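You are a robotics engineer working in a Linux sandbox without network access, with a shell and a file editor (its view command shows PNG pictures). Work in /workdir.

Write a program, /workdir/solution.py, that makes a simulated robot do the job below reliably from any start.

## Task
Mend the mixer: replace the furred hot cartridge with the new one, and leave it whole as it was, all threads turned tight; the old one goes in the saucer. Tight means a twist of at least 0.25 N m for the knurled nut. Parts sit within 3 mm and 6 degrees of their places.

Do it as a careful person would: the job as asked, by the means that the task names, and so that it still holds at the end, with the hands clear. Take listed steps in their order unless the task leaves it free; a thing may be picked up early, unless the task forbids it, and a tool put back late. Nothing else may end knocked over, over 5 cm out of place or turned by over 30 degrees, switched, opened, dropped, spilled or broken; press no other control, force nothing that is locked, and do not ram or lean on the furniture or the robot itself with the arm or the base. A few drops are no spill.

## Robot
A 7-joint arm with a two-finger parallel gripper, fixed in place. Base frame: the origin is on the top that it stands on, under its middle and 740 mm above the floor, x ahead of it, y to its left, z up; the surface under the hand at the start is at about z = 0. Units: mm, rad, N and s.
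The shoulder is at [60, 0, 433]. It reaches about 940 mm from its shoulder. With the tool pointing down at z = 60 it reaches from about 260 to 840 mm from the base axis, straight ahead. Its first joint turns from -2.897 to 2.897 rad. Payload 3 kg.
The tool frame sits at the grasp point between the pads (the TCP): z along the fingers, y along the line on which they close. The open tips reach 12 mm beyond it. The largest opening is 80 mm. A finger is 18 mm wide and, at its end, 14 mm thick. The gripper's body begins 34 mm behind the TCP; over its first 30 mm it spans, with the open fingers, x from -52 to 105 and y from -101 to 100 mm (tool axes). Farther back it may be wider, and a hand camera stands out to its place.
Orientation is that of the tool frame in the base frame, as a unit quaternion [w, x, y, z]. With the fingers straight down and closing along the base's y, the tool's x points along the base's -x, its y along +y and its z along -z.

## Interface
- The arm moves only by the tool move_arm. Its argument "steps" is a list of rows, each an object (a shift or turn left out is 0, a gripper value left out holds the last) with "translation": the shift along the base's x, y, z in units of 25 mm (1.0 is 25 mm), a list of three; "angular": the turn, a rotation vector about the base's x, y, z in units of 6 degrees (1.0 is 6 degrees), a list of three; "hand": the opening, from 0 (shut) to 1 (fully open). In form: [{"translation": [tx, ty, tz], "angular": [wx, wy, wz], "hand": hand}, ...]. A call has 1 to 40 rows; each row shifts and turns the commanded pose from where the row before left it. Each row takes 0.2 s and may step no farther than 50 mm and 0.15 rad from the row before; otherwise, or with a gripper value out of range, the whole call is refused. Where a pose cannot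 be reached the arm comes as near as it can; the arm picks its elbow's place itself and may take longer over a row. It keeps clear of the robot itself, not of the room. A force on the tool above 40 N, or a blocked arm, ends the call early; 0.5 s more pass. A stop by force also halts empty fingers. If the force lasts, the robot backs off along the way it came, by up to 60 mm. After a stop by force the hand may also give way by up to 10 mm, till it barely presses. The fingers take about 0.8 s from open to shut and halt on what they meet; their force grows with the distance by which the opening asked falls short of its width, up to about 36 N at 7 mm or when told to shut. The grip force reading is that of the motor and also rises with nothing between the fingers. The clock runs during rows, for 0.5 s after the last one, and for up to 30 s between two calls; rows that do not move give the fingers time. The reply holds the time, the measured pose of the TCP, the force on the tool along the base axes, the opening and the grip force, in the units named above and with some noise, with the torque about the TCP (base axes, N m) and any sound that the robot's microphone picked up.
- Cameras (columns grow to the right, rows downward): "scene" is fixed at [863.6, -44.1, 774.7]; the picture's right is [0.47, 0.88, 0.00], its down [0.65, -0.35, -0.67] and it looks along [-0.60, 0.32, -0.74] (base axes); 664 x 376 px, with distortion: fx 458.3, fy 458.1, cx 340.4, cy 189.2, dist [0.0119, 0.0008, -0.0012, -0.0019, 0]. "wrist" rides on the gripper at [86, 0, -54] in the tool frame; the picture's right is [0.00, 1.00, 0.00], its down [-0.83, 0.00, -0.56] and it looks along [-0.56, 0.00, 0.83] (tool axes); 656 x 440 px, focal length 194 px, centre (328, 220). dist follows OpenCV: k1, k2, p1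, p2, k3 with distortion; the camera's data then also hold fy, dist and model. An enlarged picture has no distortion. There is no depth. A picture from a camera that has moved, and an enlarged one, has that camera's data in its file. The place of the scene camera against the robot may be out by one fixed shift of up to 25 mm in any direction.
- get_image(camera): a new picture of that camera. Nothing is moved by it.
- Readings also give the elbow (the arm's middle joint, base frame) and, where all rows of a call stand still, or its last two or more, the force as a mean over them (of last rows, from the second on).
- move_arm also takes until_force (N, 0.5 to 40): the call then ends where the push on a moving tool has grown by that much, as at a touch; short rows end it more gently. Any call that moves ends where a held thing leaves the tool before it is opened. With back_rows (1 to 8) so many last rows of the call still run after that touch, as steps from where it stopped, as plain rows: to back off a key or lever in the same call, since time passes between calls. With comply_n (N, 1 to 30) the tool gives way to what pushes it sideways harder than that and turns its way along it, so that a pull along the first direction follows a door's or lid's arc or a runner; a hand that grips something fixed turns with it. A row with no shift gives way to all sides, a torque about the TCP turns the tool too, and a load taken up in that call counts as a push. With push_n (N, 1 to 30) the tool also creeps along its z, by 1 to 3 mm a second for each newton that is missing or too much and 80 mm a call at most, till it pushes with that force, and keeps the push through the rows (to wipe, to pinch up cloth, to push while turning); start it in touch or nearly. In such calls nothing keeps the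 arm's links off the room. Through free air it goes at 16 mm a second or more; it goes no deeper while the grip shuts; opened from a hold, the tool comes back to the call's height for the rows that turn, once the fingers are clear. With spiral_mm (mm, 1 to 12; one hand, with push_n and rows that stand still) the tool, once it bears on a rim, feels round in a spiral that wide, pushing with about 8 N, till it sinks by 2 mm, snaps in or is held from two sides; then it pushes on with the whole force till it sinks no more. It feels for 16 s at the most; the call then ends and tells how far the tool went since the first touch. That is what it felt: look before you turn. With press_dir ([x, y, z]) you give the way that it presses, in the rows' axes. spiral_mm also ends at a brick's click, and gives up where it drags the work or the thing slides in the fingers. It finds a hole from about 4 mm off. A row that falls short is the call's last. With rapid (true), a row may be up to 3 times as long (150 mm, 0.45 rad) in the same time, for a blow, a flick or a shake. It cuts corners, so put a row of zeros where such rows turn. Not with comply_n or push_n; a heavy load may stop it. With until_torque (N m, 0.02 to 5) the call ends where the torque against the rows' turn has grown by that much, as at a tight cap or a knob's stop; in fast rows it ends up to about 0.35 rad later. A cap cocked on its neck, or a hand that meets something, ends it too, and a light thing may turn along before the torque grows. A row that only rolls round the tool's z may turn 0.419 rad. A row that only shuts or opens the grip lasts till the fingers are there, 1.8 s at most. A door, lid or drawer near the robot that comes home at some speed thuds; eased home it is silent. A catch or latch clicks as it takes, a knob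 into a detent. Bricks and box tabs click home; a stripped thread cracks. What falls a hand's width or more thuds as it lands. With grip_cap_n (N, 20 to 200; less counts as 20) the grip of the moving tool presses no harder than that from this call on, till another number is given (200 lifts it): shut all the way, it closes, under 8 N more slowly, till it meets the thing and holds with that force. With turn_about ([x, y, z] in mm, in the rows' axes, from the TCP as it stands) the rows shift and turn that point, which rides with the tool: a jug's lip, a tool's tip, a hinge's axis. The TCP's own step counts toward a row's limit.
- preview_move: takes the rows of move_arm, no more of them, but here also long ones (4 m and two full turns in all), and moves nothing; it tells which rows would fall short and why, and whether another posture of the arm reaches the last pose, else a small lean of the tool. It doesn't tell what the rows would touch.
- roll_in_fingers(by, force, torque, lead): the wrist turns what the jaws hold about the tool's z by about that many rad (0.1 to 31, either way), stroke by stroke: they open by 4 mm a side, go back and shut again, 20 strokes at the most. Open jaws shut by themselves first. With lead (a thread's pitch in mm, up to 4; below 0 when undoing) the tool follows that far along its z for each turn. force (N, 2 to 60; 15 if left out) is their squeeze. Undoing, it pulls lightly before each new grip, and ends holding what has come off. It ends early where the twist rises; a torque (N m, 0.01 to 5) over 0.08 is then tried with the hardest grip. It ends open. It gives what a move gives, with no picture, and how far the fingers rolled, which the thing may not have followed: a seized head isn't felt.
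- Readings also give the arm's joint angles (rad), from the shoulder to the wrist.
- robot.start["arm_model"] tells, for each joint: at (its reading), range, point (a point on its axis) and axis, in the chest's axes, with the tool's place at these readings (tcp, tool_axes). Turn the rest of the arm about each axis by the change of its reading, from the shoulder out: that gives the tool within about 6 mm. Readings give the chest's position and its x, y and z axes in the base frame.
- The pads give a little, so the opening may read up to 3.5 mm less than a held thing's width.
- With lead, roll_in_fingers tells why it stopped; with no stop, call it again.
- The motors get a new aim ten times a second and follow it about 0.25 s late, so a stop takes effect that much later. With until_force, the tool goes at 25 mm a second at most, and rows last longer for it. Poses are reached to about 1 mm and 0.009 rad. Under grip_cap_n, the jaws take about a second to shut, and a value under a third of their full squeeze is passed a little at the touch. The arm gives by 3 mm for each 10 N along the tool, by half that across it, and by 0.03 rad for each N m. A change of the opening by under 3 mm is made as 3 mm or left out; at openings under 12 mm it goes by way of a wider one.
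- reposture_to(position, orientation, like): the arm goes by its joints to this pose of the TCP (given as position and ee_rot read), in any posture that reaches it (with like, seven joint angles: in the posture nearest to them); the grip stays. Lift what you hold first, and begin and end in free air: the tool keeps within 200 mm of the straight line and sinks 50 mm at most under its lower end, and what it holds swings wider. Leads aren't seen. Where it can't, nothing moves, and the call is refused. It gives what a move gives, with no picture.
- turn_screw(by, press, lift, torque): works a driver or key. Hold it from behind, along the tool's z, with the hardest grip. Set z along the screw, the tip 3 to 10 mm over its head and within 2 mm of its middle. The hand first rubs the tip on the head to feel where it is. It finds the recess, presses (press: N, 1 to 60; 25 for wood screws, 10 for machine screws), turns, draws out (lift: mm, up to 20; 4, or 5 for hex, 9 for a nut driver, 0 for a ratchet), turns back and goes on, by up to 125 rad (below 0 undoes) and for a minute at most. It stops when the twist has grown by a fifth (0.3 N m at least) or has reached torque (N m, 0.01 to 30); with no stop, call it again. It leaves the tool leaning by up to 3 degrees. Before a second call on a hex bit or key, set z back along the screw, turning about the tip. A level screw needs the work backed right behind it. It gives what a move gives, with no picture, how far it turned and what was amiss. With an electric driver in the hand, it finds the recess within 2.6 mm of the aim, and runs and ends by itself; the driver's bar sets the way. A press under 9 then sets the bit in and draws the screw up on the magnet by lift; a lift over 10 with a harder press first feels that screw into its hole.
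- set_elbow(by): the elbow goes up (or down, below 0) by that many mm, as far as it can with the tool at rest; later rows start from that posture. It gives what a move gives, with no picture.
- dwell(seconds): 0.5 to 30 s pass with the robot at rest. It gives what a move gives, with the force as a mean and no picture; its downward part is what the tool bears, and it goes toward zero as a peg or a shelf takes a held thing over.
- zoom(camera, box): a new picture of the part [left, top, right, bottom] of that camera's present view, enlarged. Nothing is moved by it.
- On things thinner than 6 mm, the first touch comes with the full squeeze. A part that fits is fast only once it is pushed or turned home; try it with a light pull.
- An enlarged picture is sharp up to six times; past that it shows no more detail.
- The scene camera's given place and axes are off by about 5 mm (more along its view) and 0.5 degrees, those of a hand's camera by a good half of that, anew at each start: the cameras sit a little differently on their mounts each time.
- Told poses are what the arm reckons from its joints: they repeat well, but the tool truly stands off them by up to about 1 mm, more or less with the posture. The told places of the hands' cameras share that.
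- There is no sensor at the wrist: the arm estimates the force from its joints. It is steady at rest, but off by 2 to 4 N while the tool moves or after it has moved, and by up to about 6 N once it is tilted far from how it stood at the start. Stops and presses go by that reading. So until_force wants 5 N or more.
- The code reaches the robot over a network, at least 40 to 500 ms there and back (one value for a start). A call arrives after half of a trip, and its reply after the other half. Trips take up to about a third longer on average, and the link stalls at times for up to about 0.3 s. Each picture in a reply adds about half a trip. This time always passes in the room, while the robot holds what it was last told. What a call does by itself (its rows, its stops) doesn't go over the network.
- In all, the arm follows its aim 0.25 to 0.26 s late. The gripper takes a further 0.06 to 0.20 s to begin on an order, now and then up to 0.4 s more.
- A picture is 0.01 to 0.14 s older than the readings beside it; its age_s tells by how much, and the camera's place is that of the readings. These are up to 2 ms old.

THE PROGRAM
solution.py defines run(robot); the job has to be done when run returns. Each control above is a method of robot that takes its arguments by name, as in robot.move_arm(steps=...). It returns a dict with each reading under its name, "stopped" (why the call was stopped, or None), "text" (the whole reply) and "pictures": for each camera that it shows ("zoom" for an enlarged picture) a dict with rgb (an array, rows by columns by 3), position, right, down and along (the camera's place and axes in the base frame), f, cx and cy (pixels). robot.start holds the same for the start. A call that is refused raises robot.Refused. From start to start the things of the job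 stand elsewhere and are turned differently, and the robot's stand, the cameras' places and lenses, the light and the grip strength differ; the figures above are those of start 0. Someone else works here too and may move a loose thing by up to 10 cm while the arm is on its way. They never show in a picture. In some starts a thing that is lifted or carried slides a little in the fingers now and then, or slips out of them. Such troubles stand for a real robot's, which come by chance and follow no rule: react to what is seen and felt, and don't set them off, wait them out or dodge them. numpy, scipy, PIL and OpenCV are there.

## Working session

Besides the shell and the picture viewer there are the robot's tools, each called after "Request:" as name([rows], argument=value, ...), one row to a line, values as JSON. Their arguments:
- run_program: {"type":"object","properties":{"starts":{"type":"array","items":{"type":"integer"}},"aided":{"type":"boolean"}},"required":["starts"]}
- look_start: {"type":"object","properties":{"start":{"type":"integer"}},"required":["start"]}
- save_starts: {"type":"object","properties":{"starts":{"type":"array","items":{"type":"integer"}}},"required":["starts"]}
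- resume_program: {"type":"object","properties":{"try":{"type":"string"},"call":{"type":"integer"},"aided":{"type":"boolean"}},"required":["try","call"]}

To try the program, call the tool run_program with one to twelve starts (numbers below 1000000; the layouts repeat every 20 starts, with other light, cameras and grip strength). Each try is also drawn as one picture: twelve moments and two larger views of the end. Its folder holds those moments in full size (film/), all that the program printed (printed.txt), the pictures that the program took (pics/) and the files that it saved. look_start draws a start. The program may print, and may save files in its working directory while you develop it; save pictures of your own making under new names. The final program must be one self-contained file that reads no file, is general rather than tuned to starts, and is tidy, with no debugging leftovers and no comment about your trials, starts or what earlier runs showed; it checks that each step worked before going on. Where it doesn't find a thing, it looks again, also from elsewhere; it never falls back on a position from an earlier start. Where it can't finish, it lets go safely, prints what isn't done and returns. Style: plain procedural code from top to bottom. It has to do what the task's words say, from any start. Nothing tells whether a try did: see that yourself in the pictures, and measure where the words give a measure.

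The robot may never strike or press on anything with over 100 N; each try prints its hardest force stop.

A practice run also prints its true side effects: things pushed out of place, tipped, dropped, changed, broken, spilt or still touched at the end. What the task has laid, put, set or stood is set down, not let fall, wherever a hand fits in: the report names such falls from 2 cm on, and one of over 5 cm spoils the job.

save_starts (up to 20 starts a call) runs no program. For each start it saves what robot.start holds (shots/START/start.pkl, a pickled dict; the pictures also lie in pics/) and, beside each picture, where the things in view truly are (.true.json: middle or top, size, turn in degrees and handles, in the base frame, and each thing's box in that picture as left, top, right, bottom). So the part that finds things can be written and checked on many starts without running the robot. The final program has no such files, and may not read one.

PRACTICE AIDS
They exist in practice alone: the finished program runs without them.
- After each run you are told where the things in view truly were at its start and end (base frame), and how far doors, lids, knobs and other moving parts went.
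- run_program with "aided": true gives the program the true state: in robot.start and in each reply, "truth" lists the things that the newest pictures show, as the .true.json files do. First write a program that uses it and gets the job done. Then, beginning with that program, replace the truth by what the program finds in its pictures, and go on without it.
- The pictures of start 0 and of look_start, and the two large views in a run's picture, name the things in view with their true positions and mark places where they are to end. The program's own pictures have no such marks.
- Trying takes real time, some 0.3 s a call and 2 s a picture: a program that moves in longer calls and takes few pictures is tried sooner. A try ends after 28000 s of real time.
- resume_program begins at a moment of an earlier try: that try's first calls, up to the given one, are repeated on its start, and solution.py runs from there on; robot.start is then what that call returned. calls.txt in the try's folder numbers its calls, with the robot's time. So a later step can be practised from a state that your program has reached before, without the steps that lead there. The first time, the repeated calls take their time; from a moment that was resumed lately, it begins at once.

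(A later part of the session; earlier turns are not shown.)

```bash
cd /workdir; cat src/d_survey.py
```

```text
# ---------------------------------------------------------------- finding things

def overview(job, facing, part=None):
    """A picture of the bench from high up, without the hand."""
    facing = np.clip(facing, -100, 95)
    travel(job, [*polar(370, facing), 480], facing, None if part else 80, part)
    view = look(job)
    for mask in view.colours.values():
        mask[272:] = 0
    return view


def spot_mixer(view):
    """The hot valve's place and the mixer's turn by its red and blue marks, or None."""
    yaws = np.arange(-180, 180, 2)
    turns = np.array([spin(yaw) for yaw in yaws])
    best = (2.1, None)
    for _, anchor in MARKS[2:]:
        for place in [place for place, area in blobs(view, "blue", anchor[2]) if area < 2500]:
            origins = place - turns @ anchor
            scores = sum(sign * sample(view, view.colours[colour], origins[:, None] + (mark + ring(radius, 0, 8)) @ turns.transpose(0, 2, 1)).mean(axis=1)
                         for colour, mark in MARKS for sign, radius in ((1, 5), (-1, 32)))
            if scores.max() > best[0]:
                best = (scores.max(), (origins[np.argmax(scores), :2], yaws[np.argmax(scores)]))
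    return best[1]


def track_mixer(job, half=6):
    """Bring the mixer's place up to date by its HOT label; False if that is not where it was."""
    middle = on_mixer(job, job.label)
    view = look_at(job, middle, 35 + half)
    label = match_label(view, middle, job.mixer_yaw, half)
    if label.score < 0.45 or sample(view, view.colours["red"], label.middle + ring(7.5, 0)[None]).mean() < 0.3:
        return False
    job.mixer_yaw, job.hot = label.yaw, (label.middle - spin(label.yaw) @ job.label)[:2]
    return True


def find_mixer(job, first, part=None):
    for turn in (0, 35, -35, 70, -70, -110):
        found = spot_mixer(overview(job, first + turn, part))
        if found:
            job.hot, job.mixer_yaw = found[0], azimuth(found[0]) + wrap(found[1] - azimuth(found[0]))
            travel(job, [*job.hot, 380], np.clip(job.mixer_yaw, azimuth(job.hot) - 108, azimuth(job.hot) + 108), part=part)
            if track_mixer(job, 16):
                return
    raise Trouble("the mixer is not to be seen")


def map_bench(job, views):
    """The wall, and three maps: how far each place is from the end of bare wood, from the tray's rim and from tall things."""
    ticks = np.arange(-MAP_HALF, MAP_HALF + 1, MAP_CELL, dtype=float)
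    grid = np.dstack([*np.meshgrid(ticks, ticks), np.zeros((len(ticks), len(ticks)))])

    def seen(layer):
        return np.any([sample(view, layer(view), grid) > 0.5 for view in views], axis=0)

    def bright(view):
        return view.colours["pale"] * (view.tones[..., 1] > np.median(view.tones[..., 1][view.colours["wood"] > 0]))

    def distances(free):
        return MAP_CELL * cv2.distanceTransform(free.astype(np.uint8), cv2.DIST_L2, 5)
    wood = cv2.morphologyEx(seen(lambda view: view.colours["wood"]).astype(np.uint8), cv2.MORPH_CLOSE, np.ones((3, 3)))
    low = seen(lambda view: view.colours["wood"] + view.colours["blue"] + view.colours["red"])
    tall = seen(bright) & ~low & (box_distance(from_mixer(job, grid), *BOARD) > 40) & (box_distance(grid[..., :2], *STAND) > 40)
    tall = cv2.morphologyEx(tall.astype(np.uint8), cv2.MORPH_OPEN, np.ones((6, 6)))
    tray = cv2.morphologyEx(seen(lambda view: view.colours["blue"]).astype(np.uint8), cv2.MORPH_CLOSE, np.ones((11, 11)))
    tray = cv2.morphologyEx(tray, cv2.MORPH_OPEN, np.ones((15, 15)))
    job.bench, job.tray, job.room = distances(wood), distances(tray), distances(tall == 0) - 10
    job.wall = back_edge(grid[..., :2], (distances((wood > 0) | (distances(tray == 0) < 20)) > 20) & (job.room > 20))


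def back_edge(grid, bench):
    """The long edge of the bench that is the farther from the robot, where the wall is: its outward direction and its distance."""
    _, labels, stats, _ = cv2.connectedComponentsWithStats(bench.astype(np.uint8))
    ways = ring(1, 0, 180)[:, :2]
    depths = (grid[labels == 1 + np.argmax(stats[1:, cv2.CC_STAT_AREA])] @ ways.T).max(axis=0) + 20
    across = np.argmin(depths[:90] + depths[90:])
    back = across if depths[across] > depths[across + 90] else across + 90
    return ways[back], depths[back]


def spot_saucer(view):
    patches = [(area, place) for place, area in blobs(view, "red", 12) if 4000 < area < 25000]
    if not patches:
        return None
    foot = max(patches, key=lambda found: found[0])[1] * [1, 1, 0]
    return best_match(view, SAUCER, [foot], [np.eye(3)], 40)


def spot_cartridge(view):
    """The new cartridge: a small patch of brass with the tray or bare wood all round it."""
    best = (0.6, None)
    for place, area in blobs(view, "brass", 30):
        around = place * [1, 1, 0] + ring(50, TRAY_FLOOR)[None]
        score = sample(view, view.colours["blue"] + 0.7 * view.colours["wood"], around).mean()
        if 120 < area < 2000 and reach(place) < 750 and score > best[0]:
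            best = (score, placed(NEW, [*place[:2], TRAY_FLOOR], spin(azimuth(place))))
    return best[1]


def survey(job):
    """Find the mixer, the saucer and the new cartridge, and map the bench."""
    move(job, [*job.aim[:2], max(job.aim[2], 400)])
    if azimuth(job.tcp) > 90:
        unwind(job)
    find_mixer(job, azimuth(job.tcp))
    views = []
    for turn in (-40, 0, 40, 80, -80):
        if len(views) < 3 or len(job.places) < 2:
            views.append(overview(job, azimuth(job.hot) + turn))
            for place in (spot_saucer(views[-1]), spot_cartridge(views[-1])):
                if place:
                    job.places.setdefault(place.part.name, place)
    for part in (SAUCER, NEW):
        if part.name not in job.places:
            raise Trouble(f"the {part.name} is not to be seen")
    map_bench(job, views)


def roll_range(job):
    """How far the hand can turn either way over the hot valve, short of the spout and of its last joint's end."""
    return max(-35, azimuth(job.hot) - 112 - job.mixer_yaw), 42


def calibrate(job):
    """Find how the camera truly sits, from the red button and the HOT label seen at several turns and heights."""
    for _ in range(3):
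        shots = []
        for height, rolls in ((245, (130, 85, 40, 0)), (165, (42, max(-15, roll_range(job)[0]), 10))):
            go_over_valve(job, height)
            for roll in rolls:
                move(job, job.aim, min(job.mixer_yaw + roll, azimuth(job.hot) + 190))
                shots.append((look_at(job, np.array([*job.hot, 130]), 24), look_at(job, on_mixer(job, job.label), 42)))
            agreed = [fit_mount(job, shots, half) for half in (12, 6)]
        if agreed[-1]:
            return
    raise Trouble("the hot valve is not to be seen clearly")


def fit_mount(job, shots, half):
    """Shift and turn the camera so that each mark is seen at one place in all the pictures; False if they disagree."""
    buttons = [(view, best_match(mounted(view, job.mount), BUTTON, [np.array([*job.hot, BUTTON.seat])], [np.eye(3)], half)) for view, _ in shots]
    labels = [(view, match_label(mounted(view, job.mount), on_mixer(job, job.label), job.mixer_yaw, half)) for _, view in shots]
    labels = [(view, label) for view, label in labels if label.score > 0.55]
    marks = ([(view, project(view, button.foot + 10 * UP), BUTTON.seat + 10) for view, button in buttons if button],
             [(view, project(view, label.middle), BOARD_TOP) for view, label in labels])
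    if min(len(sights) for sights in marks) < 0.7 * len(shots):
        return False

    def spots(mount):
        return [np.array([unproject(mounted(view, mount), pixel, height) for view, pixel, height in sights]) for sights in marks]

    def scatter(mount):
        return np.vstack([found - found.mean(axis=0) for found in spots(mount)])[:, :2]

    def misfit(mount):
        ranges = [np.linalg.norm(spot - view.eye) - label.distance for spot, (view, label) in zip(spots(mount)[1], labels)]
        return np.r_[scatter(mount).ravel() / 0.2, np.array(ranges) / 1.5, mount / (3, 3, 5, 0.3, 0.3, 0.3)]
    job.mount = least_squares(misfit, job.mount, loss="soft_l1").x
    button, label = (np.median(found[-3:], axis=0) for found in spots(job.mount))
    job.hot, job.mixer_yaw = button[:2], np.median([label.yaw for _, label in labels])
    job.label = np.array([*from_mixer(job, label), BOARD_TOP])
    return np.percentile(np.linalg.norm(scatter(job.mount), axis=1), 80) < 0.7


def floor_at(job, point):
    """The height of what a loose part would rest on here."""
    if box_distance(from_mixer(job, point), *BOARD) < 0:
        return BOARD_TOP
    if np.linalg.norm(point[:2] - job.places[SAUCER.name].foot[:2]) < 60:
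        return SAUCER_FLOOR
    return TRAY_FLOOR if map_value(job.tray, point[:2]) > 0 else 0


def turned_match(view, part, foot, half):
    """An upright part near this foot; the cross head with its turn."""
    if part is not HEAD:
        return best_match(view, part, [foot], [spin(azimuth(foot))], half)
    yaws = azimuth(foot) + np.arange(-45, 45, 10)
    place = best_match(view, part, [foot] * len(yaws), [spin(yaw) for yaw in yaws], half)
    if place:
        yaws = yaw_of(place.axes) + np.arange(-8, 9, 2)
        place = best_match(view, part, [place.foot] * len(yaws), [spin(yaw) for yaw in yaws], 2)
    return place


def attitudes(part, tilts):
    """A part's axes at these tilts, leaning every way; the cross head with its arms as they can lie."""
    found = []
    for tilt in tilts:
        if tilt % 180 == 0:
            found += [spin(yaw) @ tilted((tilt, 0)) for yaw in range(0, 90, 10 if part is HEAD else 90)]
        else:
            twists = (0,) if part is not HEAD or tilt == 90 else (45,) if tilt > 45 else (0, 30, 60)
            found += [spin(way) @ tilted((tilt, 0)) @ spin(twist) for way in range(0, 360, 15 if tilt > 45 else 30) for twist in twists]
    return found


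def resting_guesses(job, part, near):
    tilts = (0, 50, 90, 180) if part is HEAD else (0, 90) if part in (OLD, NEW) else (0, 90, 180)
    return [(axes, middle_of(resting(part, near, axes, floor_at(job, near))) + square(20, 2)) for axes in attitudes(part, tilts)]


def valve_guesses(job, part):
    feet = np.vstack([np.array([*job.hot, height]) + square(10, 2) for height in np.arange(part.seat, job.stack_top + 6, 3)])
    return [(axes, feet + axes[:, 2] * part.height / 2) for axes in attitudes(part, (0, 12, 24, 36, 90, 180) if part is BUTTON else (0, 12, 24, 36))]


def stands(job, place):
    return place.axes[2, 2] > 0.985 and abs(place.foot[2] - floor_at(job, place.foot)) < 6


def hang_over(job, point, height):
    """A position for the open hand, as near over the point as the arm gets and high enough to turn all round."""
    position = np.array([*polar(np.clip(reach(point), 320, 740), np.clip(azimuth(point), -100, 98)), 0.0])
    position[:2] -= job.wall[0] * max(125 - wall_distance(job, position[:2]), 0)
    bodies = np.array([arm_points(position, yaw, (0, 0), 80) for yaw in range(0, 360, 20)])
    return position + max(height, lift_needed(job, bodies, None).max()) * UP


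def settled(job, place):
    """The place as it must be if the part rests on a floor, upright, on its side or upside down."""
    middle, axis = middle_of(place), place.axes[:, 2]
    floor = floor_at(job, middle)
    for rest in (UP, -UP, unit(axis * [1, 1, 0])):
        if axis @ rest > 0.985 and abs(place.foot[2] - overhang(place.part, place.axes) - floor) < 5:
            return resting(place.part, middle, Rotation.from_rotvec(np.cross(axis, rest)).as_matrix() @ place.axes, floor)
    return place


def inspect(job, part, point, guesses):
    """Look at a point from four sides: how clearly the part shows there in three of the views, and how it lies."""
    over = hang_over(job, point, point[2] + 90)
    aside = 0.65 * (over[2] - point[2]) - 50
    views = []
    for yaw in azimuth(over) + np.array([175, 85, -5, -95]):
        travel(job, hang_over(job, point - aside * spin(yaw)[:, 0], over[2]), yaw, 80)
        views.append(look_at(job, point, 30 + max(part.radius, part.height / 2)))
    place = best_pose(views, part, guesses)
    scores = sorted(pose_scores([view], part, place.axes, middle_of(place)[None], 0)[0] for view in views)
    return np.mean(scores[1:]), settled(job, place)


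def suspects(job, view, part):
    """The places in a picture at which the part may lie, the likeliest first."""
    found = []
    for high, area in sorted(blobs(view, part.colour, BOARD_TOP + 12), key=lambda blob: -blob[1]):
        point = high if floor_at(job, high) == BOARD_TOP else unproject(view, project(view, high), 12)
        on_bench = sample(view, view.colours["wood"] + view.colours["blue"] + view.colours["red"], point + ring(part.radius + 15, 0)[None]).mean() > 0.3
        taken = [other for _, other in found] + [middle_of(place) for place in job.places.values() if place.part is not SAUCER]
        if 15 < area < 5000 and on_bench and all(np.linalg.norm(point[:2] - other[:2]) > 22 for other in taken):
            score, _, middle = max(rough_poses([view], part, resting_guesses(job, part, point)), key=lambda fit: fit[0])
            found.append((score, middle))
    return [middle for score, middle in sorted(found, key=lambda fit: -fit[0]) if score > 0.35 and box_distance(from_mixer(job, middle), *DECK) > 5]


def sightings(job, part, near):
    """Inspect one likely place after the other, ever farther from this one."""
    if np.linalg.norm(near[:2] - job.hot) < 60:
        yield inspect(job, part, np.array([*job.hot, job.stack_top]), valve_guesses(job, part))
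    tried = []
    for shift in ((0, 0), (-40, 130), (-40, -130), (150, 0), (-150, 0), (0, 330), (0, -330), (330, 150), (330, -150)):
        target = np.array([*near[:2], 0.0]) + spin(azimuth(near)) @ [*shift, 0]
        position = hang_over(job, target, 300)
        travel(job, position, azimuth(position), 80)
        for point in suspects(job, look_at(job, target, 170), part)[:2]:
            if all(np.linalg.norm(point - other) > 12 for other in tried):
                tried.append(point)
                yield inspect(job, part, point, resting_guesses(job, part, point))


def search(job, part, near):
    """Find a part that has been moved or has fallen, and note how it lies."""
    job.places.pop(part.name, None)
    best = (0.5, None)
    for sighting in sightings(job, part, near):
        best = max(best, sighting, key=lambda seen: seen[0])
        if best[0] > 0.62:
            break
    if best[1] is None:
        raise Trouble(f"the {part.name} is lost")
    job.places[part.name] = best[1]
```

```bash
cd /workdir; cat src/a_head.py src/b_motion.py
```

```text
"""Replace the hot cartridge of the mixer tap. Units: mm, degrees, N."""
from types import SimpleNamespace

import cv2
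import numpy as np
from scipy.optimize import least_squares
from scipy.spatial.transform import Rotation

UP = np.array([0.0, 0.0, 1.0])
SHOULDER = np.array([60.0, 0.0])
SHOULDER_HEIGHT = 433
STAND = (np.array([-195, -140]), np.array([153, 207]))
STAND_TOP = 100
POLE = np.array([-165.0, 160.0])
SILL = 30
FOREARM_LEANS = ((600, 820), (30, 60))
WRIST_SWAY = 35
HOVER = 38
MAP_CELL = 5
MAP_HALF = 1000

# The mixer, measured from the foot of its hot valve: x toward the cold valve, y along the spout.
BOARD = (np.array([-45, -55]), np.array([195, 55]))
BOARD_TOP = 35
DECK = (np.array([-20, -20]), np.array([170, 20]))
LABEL_SIZE = (49.45, 18.05)
MARKS = (("red", (0, -41, 35)), ("red", (0, 0, 134)), ("blue", (150, -41, 35)), ("blue", (150, 0, 134)))
DETOURS = (((-5, -135), (150, -135)), ((-20, -85), (150, -85)), ((-20, 235), (150, 235)), ((-20, 185), (150, 185)))
SOCKET_TOP = 80
STEM_TOP = 122
NUT_PITCH = 1.45

TRAY_FLOOR = 4
SAUCER_FLOOR = 5
SAUCER_BOWL = ((46, 68), (3, 24))


def ring(radius, height, count=24):
    angles = np.linspace(0, 2 * np.pi, count, endpoint=False)
    return np.c_[radius * np.cos(angles), radius * np.sin(angles), np.full(count, height)]


def lathe(*profile):
    """Points on a convex body, from the radii and heights of its profile."""
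    return np.vstack([ring(radius, height, 60) for radius, height in profile])


ARM = [lathe((3.4, 12), (3.6, 20)), lathe((3.6, 20), (5.4, 25), (5.4, 28.5))]
ARMS = [Rotation.from_euler("yz", (90, turn), degrees=True).apply(piece) + 14.8 * UP for piece in ARM for turn in (0, 90, 180, 270)]
ARM_BACKS = np.vstack([ring(distance, 18, 4) for distance in (17, 20, 23, 26)])
CARTRIDGE = dict(radius=12, height=60, seat=62, waist=46, width=9, face=ring(9, 27), rims=[(12, 27, 1), (3.7, 60, 1), (11, 0, -1)],
                 pieces=[lathe((11, 0), (12, 1.5), (12, 27)), lathe((4.4, 27), (4.4, 58.5), (3.7, 60))])

# seat: height of the foot when fitted; grip: TCP above the foot; waist: where it is taken when askew;
# width: between the pads; pieces: the bodies that give the outline; rims: radius, height and facing of
# the circles on its ends; face: points that have its colour when it is upright.
BUTTON = SimpleNamespace(name="index button", radius=9.5, height=13, seat=123, grip=14.8, waist=6, width=19, colour="red",
                         pieces=[lathe((4.2, 0), (9.4, 1.2), (9.4, 10.7), (6.9, 13))], rims=[(6.9, 13, 1), (4.2, 1, -1)], face=ring(6, 13))
HEAD = SimpleNamespace(name="cross head", radius=29, height=24, seat=100, grip=13.5, waist=14.8, width=58, colour="pale",
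                       pieces=[lathe((12.2, 0), (12.2, 24)), *ARMS], rims=[(6.2, 24, 1), (12.2, 24, 1), (6.7, 0, -1), (12.2, 0, -1)],
                       face=np.vstack([ring(9.5, 24, 12), ARM_BACKS]))
SHROUD = SimpleNamespace(name="shroud", radius=25, height=42, seat=58, grip=34, waist=21, width=50, colour="pale",
                         pieces=[lathe((25, 0), (25, 35), (22, 39.5), (10, 42))], rims=[(6, 42, 1), (21.7, 0, -1)], face=ring(13, 42))
NUT = SimpleNamespace(name="knurled nut", radius=20.5, height=24, seat=69, grip=21.5, waist=12, width=41, colour="brass",
                      pieces=[lathe((20.5, 0), (20.5, 21.5), (18.7, 24))], rims=[(6.9, 24, 1), (16.3, 0, -1)], face=ring(14, 24))
OLD = SimpleNamespace(name="old cartridge", grip=54, colour="green", **CARTRIDGE)
NEW = SimpleNamespace(name="new cartridge", grip=56, colour="brass", **CARTRIDGE)
SAUCER = SimpleNamespace(name="saucer", radius=70, height=24, colour="red", pieces=[], rims=[(70, 23, 1)], face=ring(55, 12))


class Trouble(Exception):
    """A step that could not be done."""


# ---------------------------------------------------------------- geometry

def spin(yaw):
    return Rotation.from_euler("z", yaw, degrees=True).as_matrix()


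def unit(vector):
    return vector / (np.linalg.norm(vector, axis=-1, keepdims=True) + 1e-9)


def azimuth(point):
    return np.degrees(np.arctan2(point[1] - SHOULDER[1], point[0] - SHOULDER[0]))


def reach(point):
    return np.linalg.norm(np.asarray(point)[:2] - SHOULDER)


def polar(distance, angle):
    return SHOULDER + distance * spin(angle)[:2, 0]


def wrap(angle, period=360.0):
    return (angle + period / 2) % period - period / 2


def square(half, step):
    """Level shifts that fill a square."""
    ticks = np.arange(-half, half + step / 2, step)
    return np.array([(x, y, 0.0) for y in ticks for x in ticks])


def box_distance(points, low, high):
    outside = np.maximum(low - points, points - high)
    return np.linalg.norm(np.maximum(outside, 0), axis=-1) + np.minimum(outside.max(axis=-1), 0)


def tilted(lean):
    """The turn that makes the downward direction lean this horizontal way, in degrees."""
    return Rotation.from_rotvec([lean[1], -lean[0], 0.0], degrees=True).as_matrix()


def lean_of(direction):
    """The lean that points the fingers in this direction."""
    return unit(direction[:2]) * np.degrees(np.arccos(np.clip(-direction[2], -1, 1)))


def tool_axes(yaw, lean=(0.0, 0.0)):
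    """Fingers down, turned by yaw and leaning."""
    return tilted(lean) @ spin(yaw) @ np.diag([-1.0, 1.0, -1.0])


def pitched(yaw, pitch):
    """The lean that turns the hand about the line on which it closes; above 0 its camera goes up."""
    return -pitch * spin(yaw)[:2, 0]


def on_mixer(job, point):
    return np.array([*job.hot, 0.0]) + spin(job.mixer_yaw) @ point


def from_mixer(job, points):
    return (points[..., :2] - job.hot) @ spin(job.mixer_yaw)[:2, :2]


def placed(part, foot, axes):
    """Where a loose part is: the middle of its foot and its axes."""
    return SimpleNamespace(part=part, foot=np.asarray(foot, float), axes=axes)


def middle_of(place):
    return place.foot + place.axes[:, 2] * place.part.height / 2


def overhang(part, axes):
    """How far a part that is turned so reaches below the middle of its foot."""
    return -(np.vstack(part.pieces) @ axes[2]).min()


def resting(part, middle, axes, floor):
    """A part on a floor, with its middle over this place."""
    return placed(part, [*(middle - axes[:, 2] * part.height / 2)[:2], floor + overhang(part, axes)], axes)


def yaw_of(axes):
    return np.degrees(np.arctan2(-axes[0, 1], axes[1, 1]))


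# ---------------------------------------------------------------- moving

def note_reply(job, reply):
    job.reply = reply
    job.tcp = np.array(reply["position"], float)
    job.axes = Rotation.from_quat(np.roll(reply["ee_rot"], -1)).as_matrix()
    job.sounds += [line for line in reply["text"].splitlines() if line.startswith("heard")]
    return reply


def aim_here(job):
    """Take the measured pose as the commanded one, as the robot does after a stop."""
    job.aim, job.aim_axes = job.tcp, job.axes
    facing = azimuth(job.tcp) - np.degrees(job.reply["joint angles"][6])
    job.yaw = facing + wrap(yaw_of(job.axes) - facing)


def unfolded(position):
    """The nearest place outward to which the arm can fold with the fingers down."""
    least = 88 + np.sqrt(max(215 ** 2 - (position[2] - 226) ** 2, 0))
    return np.array([*polar(max(reach(position), least), azimuth(position)), position[2]])


def within_arm(positions, fingers):
    """Whether the arm is long enough for these positions of the TCP, with the fingers pointing so."""
    flange = positions - 215 * fingers - [*SHOULDER, SHOULDER_HEIGHT]
    return np.hypot(flange @ fingers, np.linalg.norm(np.cross(flange, fingers), axis=-1) - 88) < 705


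def rows_for(job, poses):
    rows = []
    for (before, before_axes), (position, axes) in zip([(job.aim, job.aim_axes), *poses], poses):
        turn = Rotation.from_matrix(axes @ before_axes.T).as_rotvec(degrees=True)
        rows.append({"translation": ((position - before) / 25).tolist(), "angular": (turn / 6).tolist()})
    return rows


def between(start, end, step):
    """Poses in a straight line from one (position, axes) to another."""
    shift, turn = end[0] - start[0], Rotation.from_matrix(end[1] @ start[1].T).as_rotvec()
    count = int(max(np.linalg.norm(shift) / step, np.linalg.norm(turn) / 0.14)) + 1
    return [(unfolded(start[0] + shift * share), Rotation.from_rotvec(turn * share).as_matrix() @ start[1])
            for share in np.arange(1, count + 1) / count]


def follow(job, poses, opening=None, rest=0, **limits):
    """Run the tool through (position, axes) poses; returns why it stopped early, or None."""
    rows = rows_for(job, poses) + [{} for _ in range(rest)]
    if poses:
        job.aim, job.aim_axes = poses[-1]
    if opening is not None:
        rows[0]["hand"] = min(opening, 80) / 80
    for first in range(0, len(rows), 40):
        stopped = note_reply(job, job.robot.move_arm(steps=rows[first:first + 40], **limits))["stopped"]
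        reached = poses[min(first + 39, len(poses) - 1)][0] if poses else job.tcp
        if not stopped and "out of reach" in job.reply["text"] and np.linalg.norm(job.tcp - reached) > 4:
            stopped = "out of reach"
        if stopped:
            break
    if stopped or "push_n" in limits:
        aim_here(job)
    return stopped


def trim_aim(job):
    """In free air: take in how far the tool stands off its aim, so that the next move makes up for it."""
    miss = job.tcp - job.aim
    job.aim = job.aim + miss * np.interp(np.linalg.norm(miss), (0.8, 2.5), (0.3, 0.8))


def move(job, position, yaw=None, lean=(0.0, 0.0), step=25.0, **options):
    """Straight move."""
    job.yaw = job.yaw if yaw is None else yaw
    end = (np.asarray(position, float), tool_axes(job.yaw, lean))
    return follow(job, between((job.aim, job.aim_axes), end, step), **options)


def set_opening(job, opening):
    note_reply(job, job.robot.move_arm(steps=[{"hand": min(opening, 80) / 80}]))


def holds(job, part):
    return part.width - 3.5 < job.reply["opening"] < part.width + 1.5


# ---------------------------------------------------------------- keeping clear

def patch(xs, ys, z):
    return [(x, y, z) for x in xs for y in ys]


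def hand_points(position, axes, opening, part=None):
    """Points on the underside of the hand and of what it holds."""
    sides = np.array([-1, 1])
    points = patch((-9, 9), np.outer(sides, opening / 2 + np.array([0, 14])).ravel(), 12)
    points += patch((-11, 11), sides * (opening / 2 + 27), -14)
    points += patch((-30, 0, 30), np.linspace(-101, 101, 11), -34)
    points += patch((50, 70, 88, 105), (-18, 0, 18), -44)
    points += patch((-52,), (-17, 0, 17), -46)
    points += [*ring(45, -103, 12), *ring(48, -160, 8), *ring(48, -220, 8), *ring(48, -300, 8)]
    if part:
        points += list(ring(part.radius, part.grip, 8))
    return position + np.array(points) @ axes.T


def wrist_points(position, lean=(0.0, 0.0), sway=0):
    """Points on the wrist: it lies toward the forearm, bulges out to its left and may sway to either side."""
    points = np.vstack([patch((-135, -105, -75, -45), range(-52, 129, 30), z) for z in ((157, 200, 245) if np.any(lean) else (157,))])
    facing = azimuth(polar(np.interp(reach(position), *FOREARM_LEANS), azimuth(position)) - lean)
    return position + np.vstack([points @ spin(facing + turn).T for turn in {-sway, 0, sway}]) @ tilted(lean).T


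def arm_points(position, yaw, lean, opening, part=None, sway=0):
    return np.vstack([hand_points(position, tool_axes(yaw, lean), opening, part), wrist_points(position, lean, sway)])


def map_value(grid, flat):
    cells = np.clip(np.rint((flat + MAP_HALF) / MAP_CELL).astype(int), 0, len(grid) - 1)
    return grid[cells[..., 1], cells[..., 0]]


def wall_distance(job, flat):
    outward, distance = job.wall
    return distance - SILL - flat @ outward


def solids(job, points, skip):
    """For the stand, the room, the mixer and each loose thing: how far the points are beside it, and its top."""
    flat = points[..., :2]
    found = [(box_distance(flat, *STAND), STAND_TOP), (np.linalg.norm(flat - POLE, axis=-1) - 25, 1000)]
    if job.room is not None:
        local = from_mixer(job, points)
        found += [(wall_distance(job, flat), 1000),
                  (map_value(job.room, flat), 270),
                  (box_distance(local, *BOARD), BOARD_TOP),
                  (box_distance(local, np.array([0, 0]), np.array([150, 0])) - 27, 60),
                  (np.linalg.norm(local, axis=-1) - 29, job.stack_top),
                  (np.linalg.norm(local - [150, 0], axis=-1) - 29, 136),
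                  (box_distance(local, np.array([75, 0]), np.array([75, 92])) - 11, 248)]
    for place in job.places.values():
        if place.part is not skip:
            part, middle = place.part, middle_of(place)
            distance = np.linalg.norm(flat - middle[:2], axis=-1)
            radius = part.radius if place.axes[2, 2] > 0.9 else np.hypot(part.radius, part.height / 2)
            top = np.interp(distance, *SAUCER_BOWL) if part is SAUCER else middle[2] + max(part.height / 2, min(radius, middle[2]))
            found.append((distance - radius, top))
    return found


def clearance(job, points, skip=None):
    return np.min([np.maximum(beside, points[..., 2] - top) for beside, top in solids(job, points, skip)], axis=0)


def lift_needed(job, bodies, skip):
    """How far each set of points must rise to pass over all that is in its way."""
    return np.max([np.where(beside < 10, top + 16 - bodies[..., 2], 0) for beside, top in solids(job, bodies, skip)], axis=(0, 2))


def yaws_at(position, wanted, step):
    """The yaws, in steps from the wanted one, that the last joint allows at this place."""
    yaws = wanted + np.arange(-360, 360, step)
    return yaws[np.abs(yaws - azimuth(position) - 40) < 148]


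def best_yaw(job, position, opening, wanted, step=5, lean=(0.0, 0.0), skip=None):
    """The yaw near the wanted one that keeps the hand clear at this place, and its clearance."""
    yaws = yaws_at(position, wanted, step)
    bodies = np.array([hand_points(position, tool_axes(yaw, lean), opening) for yaw in yaws])
    gaps = clearance(job, bodies, skip).min(axis=1)
    best = np.argmax(np.minimum(gaps, 15) - 0.03 * np.abs(yaws - wanted) - 0.08 * np.maximum(yaws - azimuth(position) - 108, 0))
    return yaws[best], gaps[best]


def routes(job, position, part):
    """Ways over the bench, as reaches and azimuths: round the shoulder, bulging in or out, and with a load also round the spout."""
    start = np.array([reach(job.aim), azimuth(job.aim)])
    end = np.array([reach(position), start[1] + wrap(azimuth(position) - start[1])])
    length = np.linalg.norm(position[:2] - job.aim[:2])
    shares = np.linspace(0, 1, 9)[:, None]
    found = [start + shares * (end - start) + np.sin(np.pi * shares) * [bulge * length, 0] for bulge in (0, -0.3, 0.3)]
    for detour in DETOURS if part and length > 150 else ():
        turns = sorted((on_mixer(job, (*turn, 0)) for turn in detour), key=lambda turn: np.linalg.norm(turn[:2] - job.aim[:2]))
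        found.append(np.array([start, *[(reach(turn), azimuth(turn)) for turn in turns], end]))
    for route in found:
        route[1:-1, 0] = np.clip(route[1:-1, 0], min(start[0], end[0], 330), 760)
    return found


def tracks(job, position, yaw, opening, part):
    """Ways to a pose, each as low as is clear; the handiest first."""
    options = []
    for route in routes(job, position, part):
        legs = np.diff(route, axis=0)
        lengths = np.r_[0, np.cumsum(np.hypot(legs[:, 0], np.radians(legs[:, 1]) * np.maximum(route[1:, 0], route[:-1, 0])))]
        for begin, end in ((0, 1), (0, 0.5), (0.5, 1)):
            shares = np.linspace(0, 1, int(max(lengths[-1] / 30, abs(yaw - job.yaw) / 7 / (end - begin))) + 2)
            places = [np.array([*polar(*(np.interp(share * lengths[-1], lengths, values) for values in route.T)), 0.0]) for share in shares]
            yaws = np.interp(shares, (begin, end), (job.yaw, yaw))
            turns = [tool_axes(turn) for turn in yaws]
            for sway in (WRIST_SWAY, 0):
                bodies = np.array([arm_points(place, turn, (0, 0), opening, part, sway) for place, turn in zip(places, yaws)])
                needed = np.maximum(lift_needed(job, bodies, part), (35 + part.grip if part else 67) * (lengths[-1] > 30))
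                needed = np.r_[job.aim[2], np.maximum(needed[:-1], needed[1:]), position[2]]
                heights = np.minimum(np.maximum.accumulate(needed), np.maximum.accumulate(needed[::-1])[::-1])
                corners = [(place + z * UP, axes) for place, axes, z in zip(places, turns, np.maximum(heights[:-1], heights[1:]))]
                options.append((heights.max() + 0.5 * heights.mean() + 3 * len(corners) - 6 * sway, [*corners, (position, turns[-1])]))
    return [corners for _, corners in sorted(options, key=lambda option: option[0])]


def in_reach(job, corners):
    corners = [(unfolded(position), axes) for position, axes in corners]
    if len(corners) > 40:
        corners = [corners[index] for index in np.linspace(0, len(corners) - 1, 40).astype(int)]
    return "would fall short" not in job.robot.preview_move(steps=rows_for(job, corners))


def travel(job, position, yaw, opening=None, part=None):
    """Go to a pose clear of all that is known; returns why it stopped early, or None."""
    position = np.asarray(position, float)
    if part is None and winding(job) > 1.2 and np.linalg.norm(position[:2] - job.aim[:2]) > 120:
        unwind(job)
    for _ in range(2):
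        options = tracks(job, position, yaw, max(job.reply["opening"], opening or 0), part)
        corners = next((corners for corners in options if in_reach(job, corners)), None)
        if corners or winding(job) < 1.2:
            break
        unwind(job)
    if corners is None:
        return "out of reach"
    poses = [pose for start, end in zip([(job.aim, job.aim_axes), *corners], corners) for pose in between(start, end, 33)]
    job.yaw = yaw
    stopped = follow(job, poses, opening)
    trim_aim(job)
    return stopped


def winding(job):
    """How far the upper arm or the forearm is turned about itself beyond the usual, in rad."""
    return max(abs(job.reply["joint angles"][2]), abs(job.reply["joint angles"][4]) - 1)


def raise_elbow(job):
    if winding(job) > 1.5:
        unwind(job)
    else:
        note_reply(job, job.robot.set_elbow(by=200))
        aim_here(job)


def reposture(job, facing, height):
    """Go by the joints to the arm's plain posture in this direction; False if it finds no way."""
    turn = np.roll(Rotation.from_matrix(tool_axes(facing)).as_quat(), 1)
    try:
        note_reply(job, job.robot.reposture_to(position=[*polar(470, facing).tolist(), height], orientation=turn.tolist(),
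                                               like=[float(np.radians(min(facing, 160))), -0.2, 0.0, 2.3, 0.0, 1.0, 0.0]))
    except job.robot.Refused:
        return False
    aim_here(job)
    return True


def unwind(job):
    """High in free air, bring the elbow over the line from the shoulder to the hand."""
    move(job, [*job.aim[:2], max(job.aim[2], 400)])
    if reposture(job, np.clip(azimuth(job.aim), -80, 80), 450) or azimuth(job.aim) < 100:
        return
    # The arm lies behind the pole of its stand: draw it out backward, then fold it past the pole.
    for back in (175, 165, 185):
        if reposture(job, back, 450) and any(reposture(job, facing, height) for height in (450, 520, 600) for facing in range(80, -1, -10)):
            return
```

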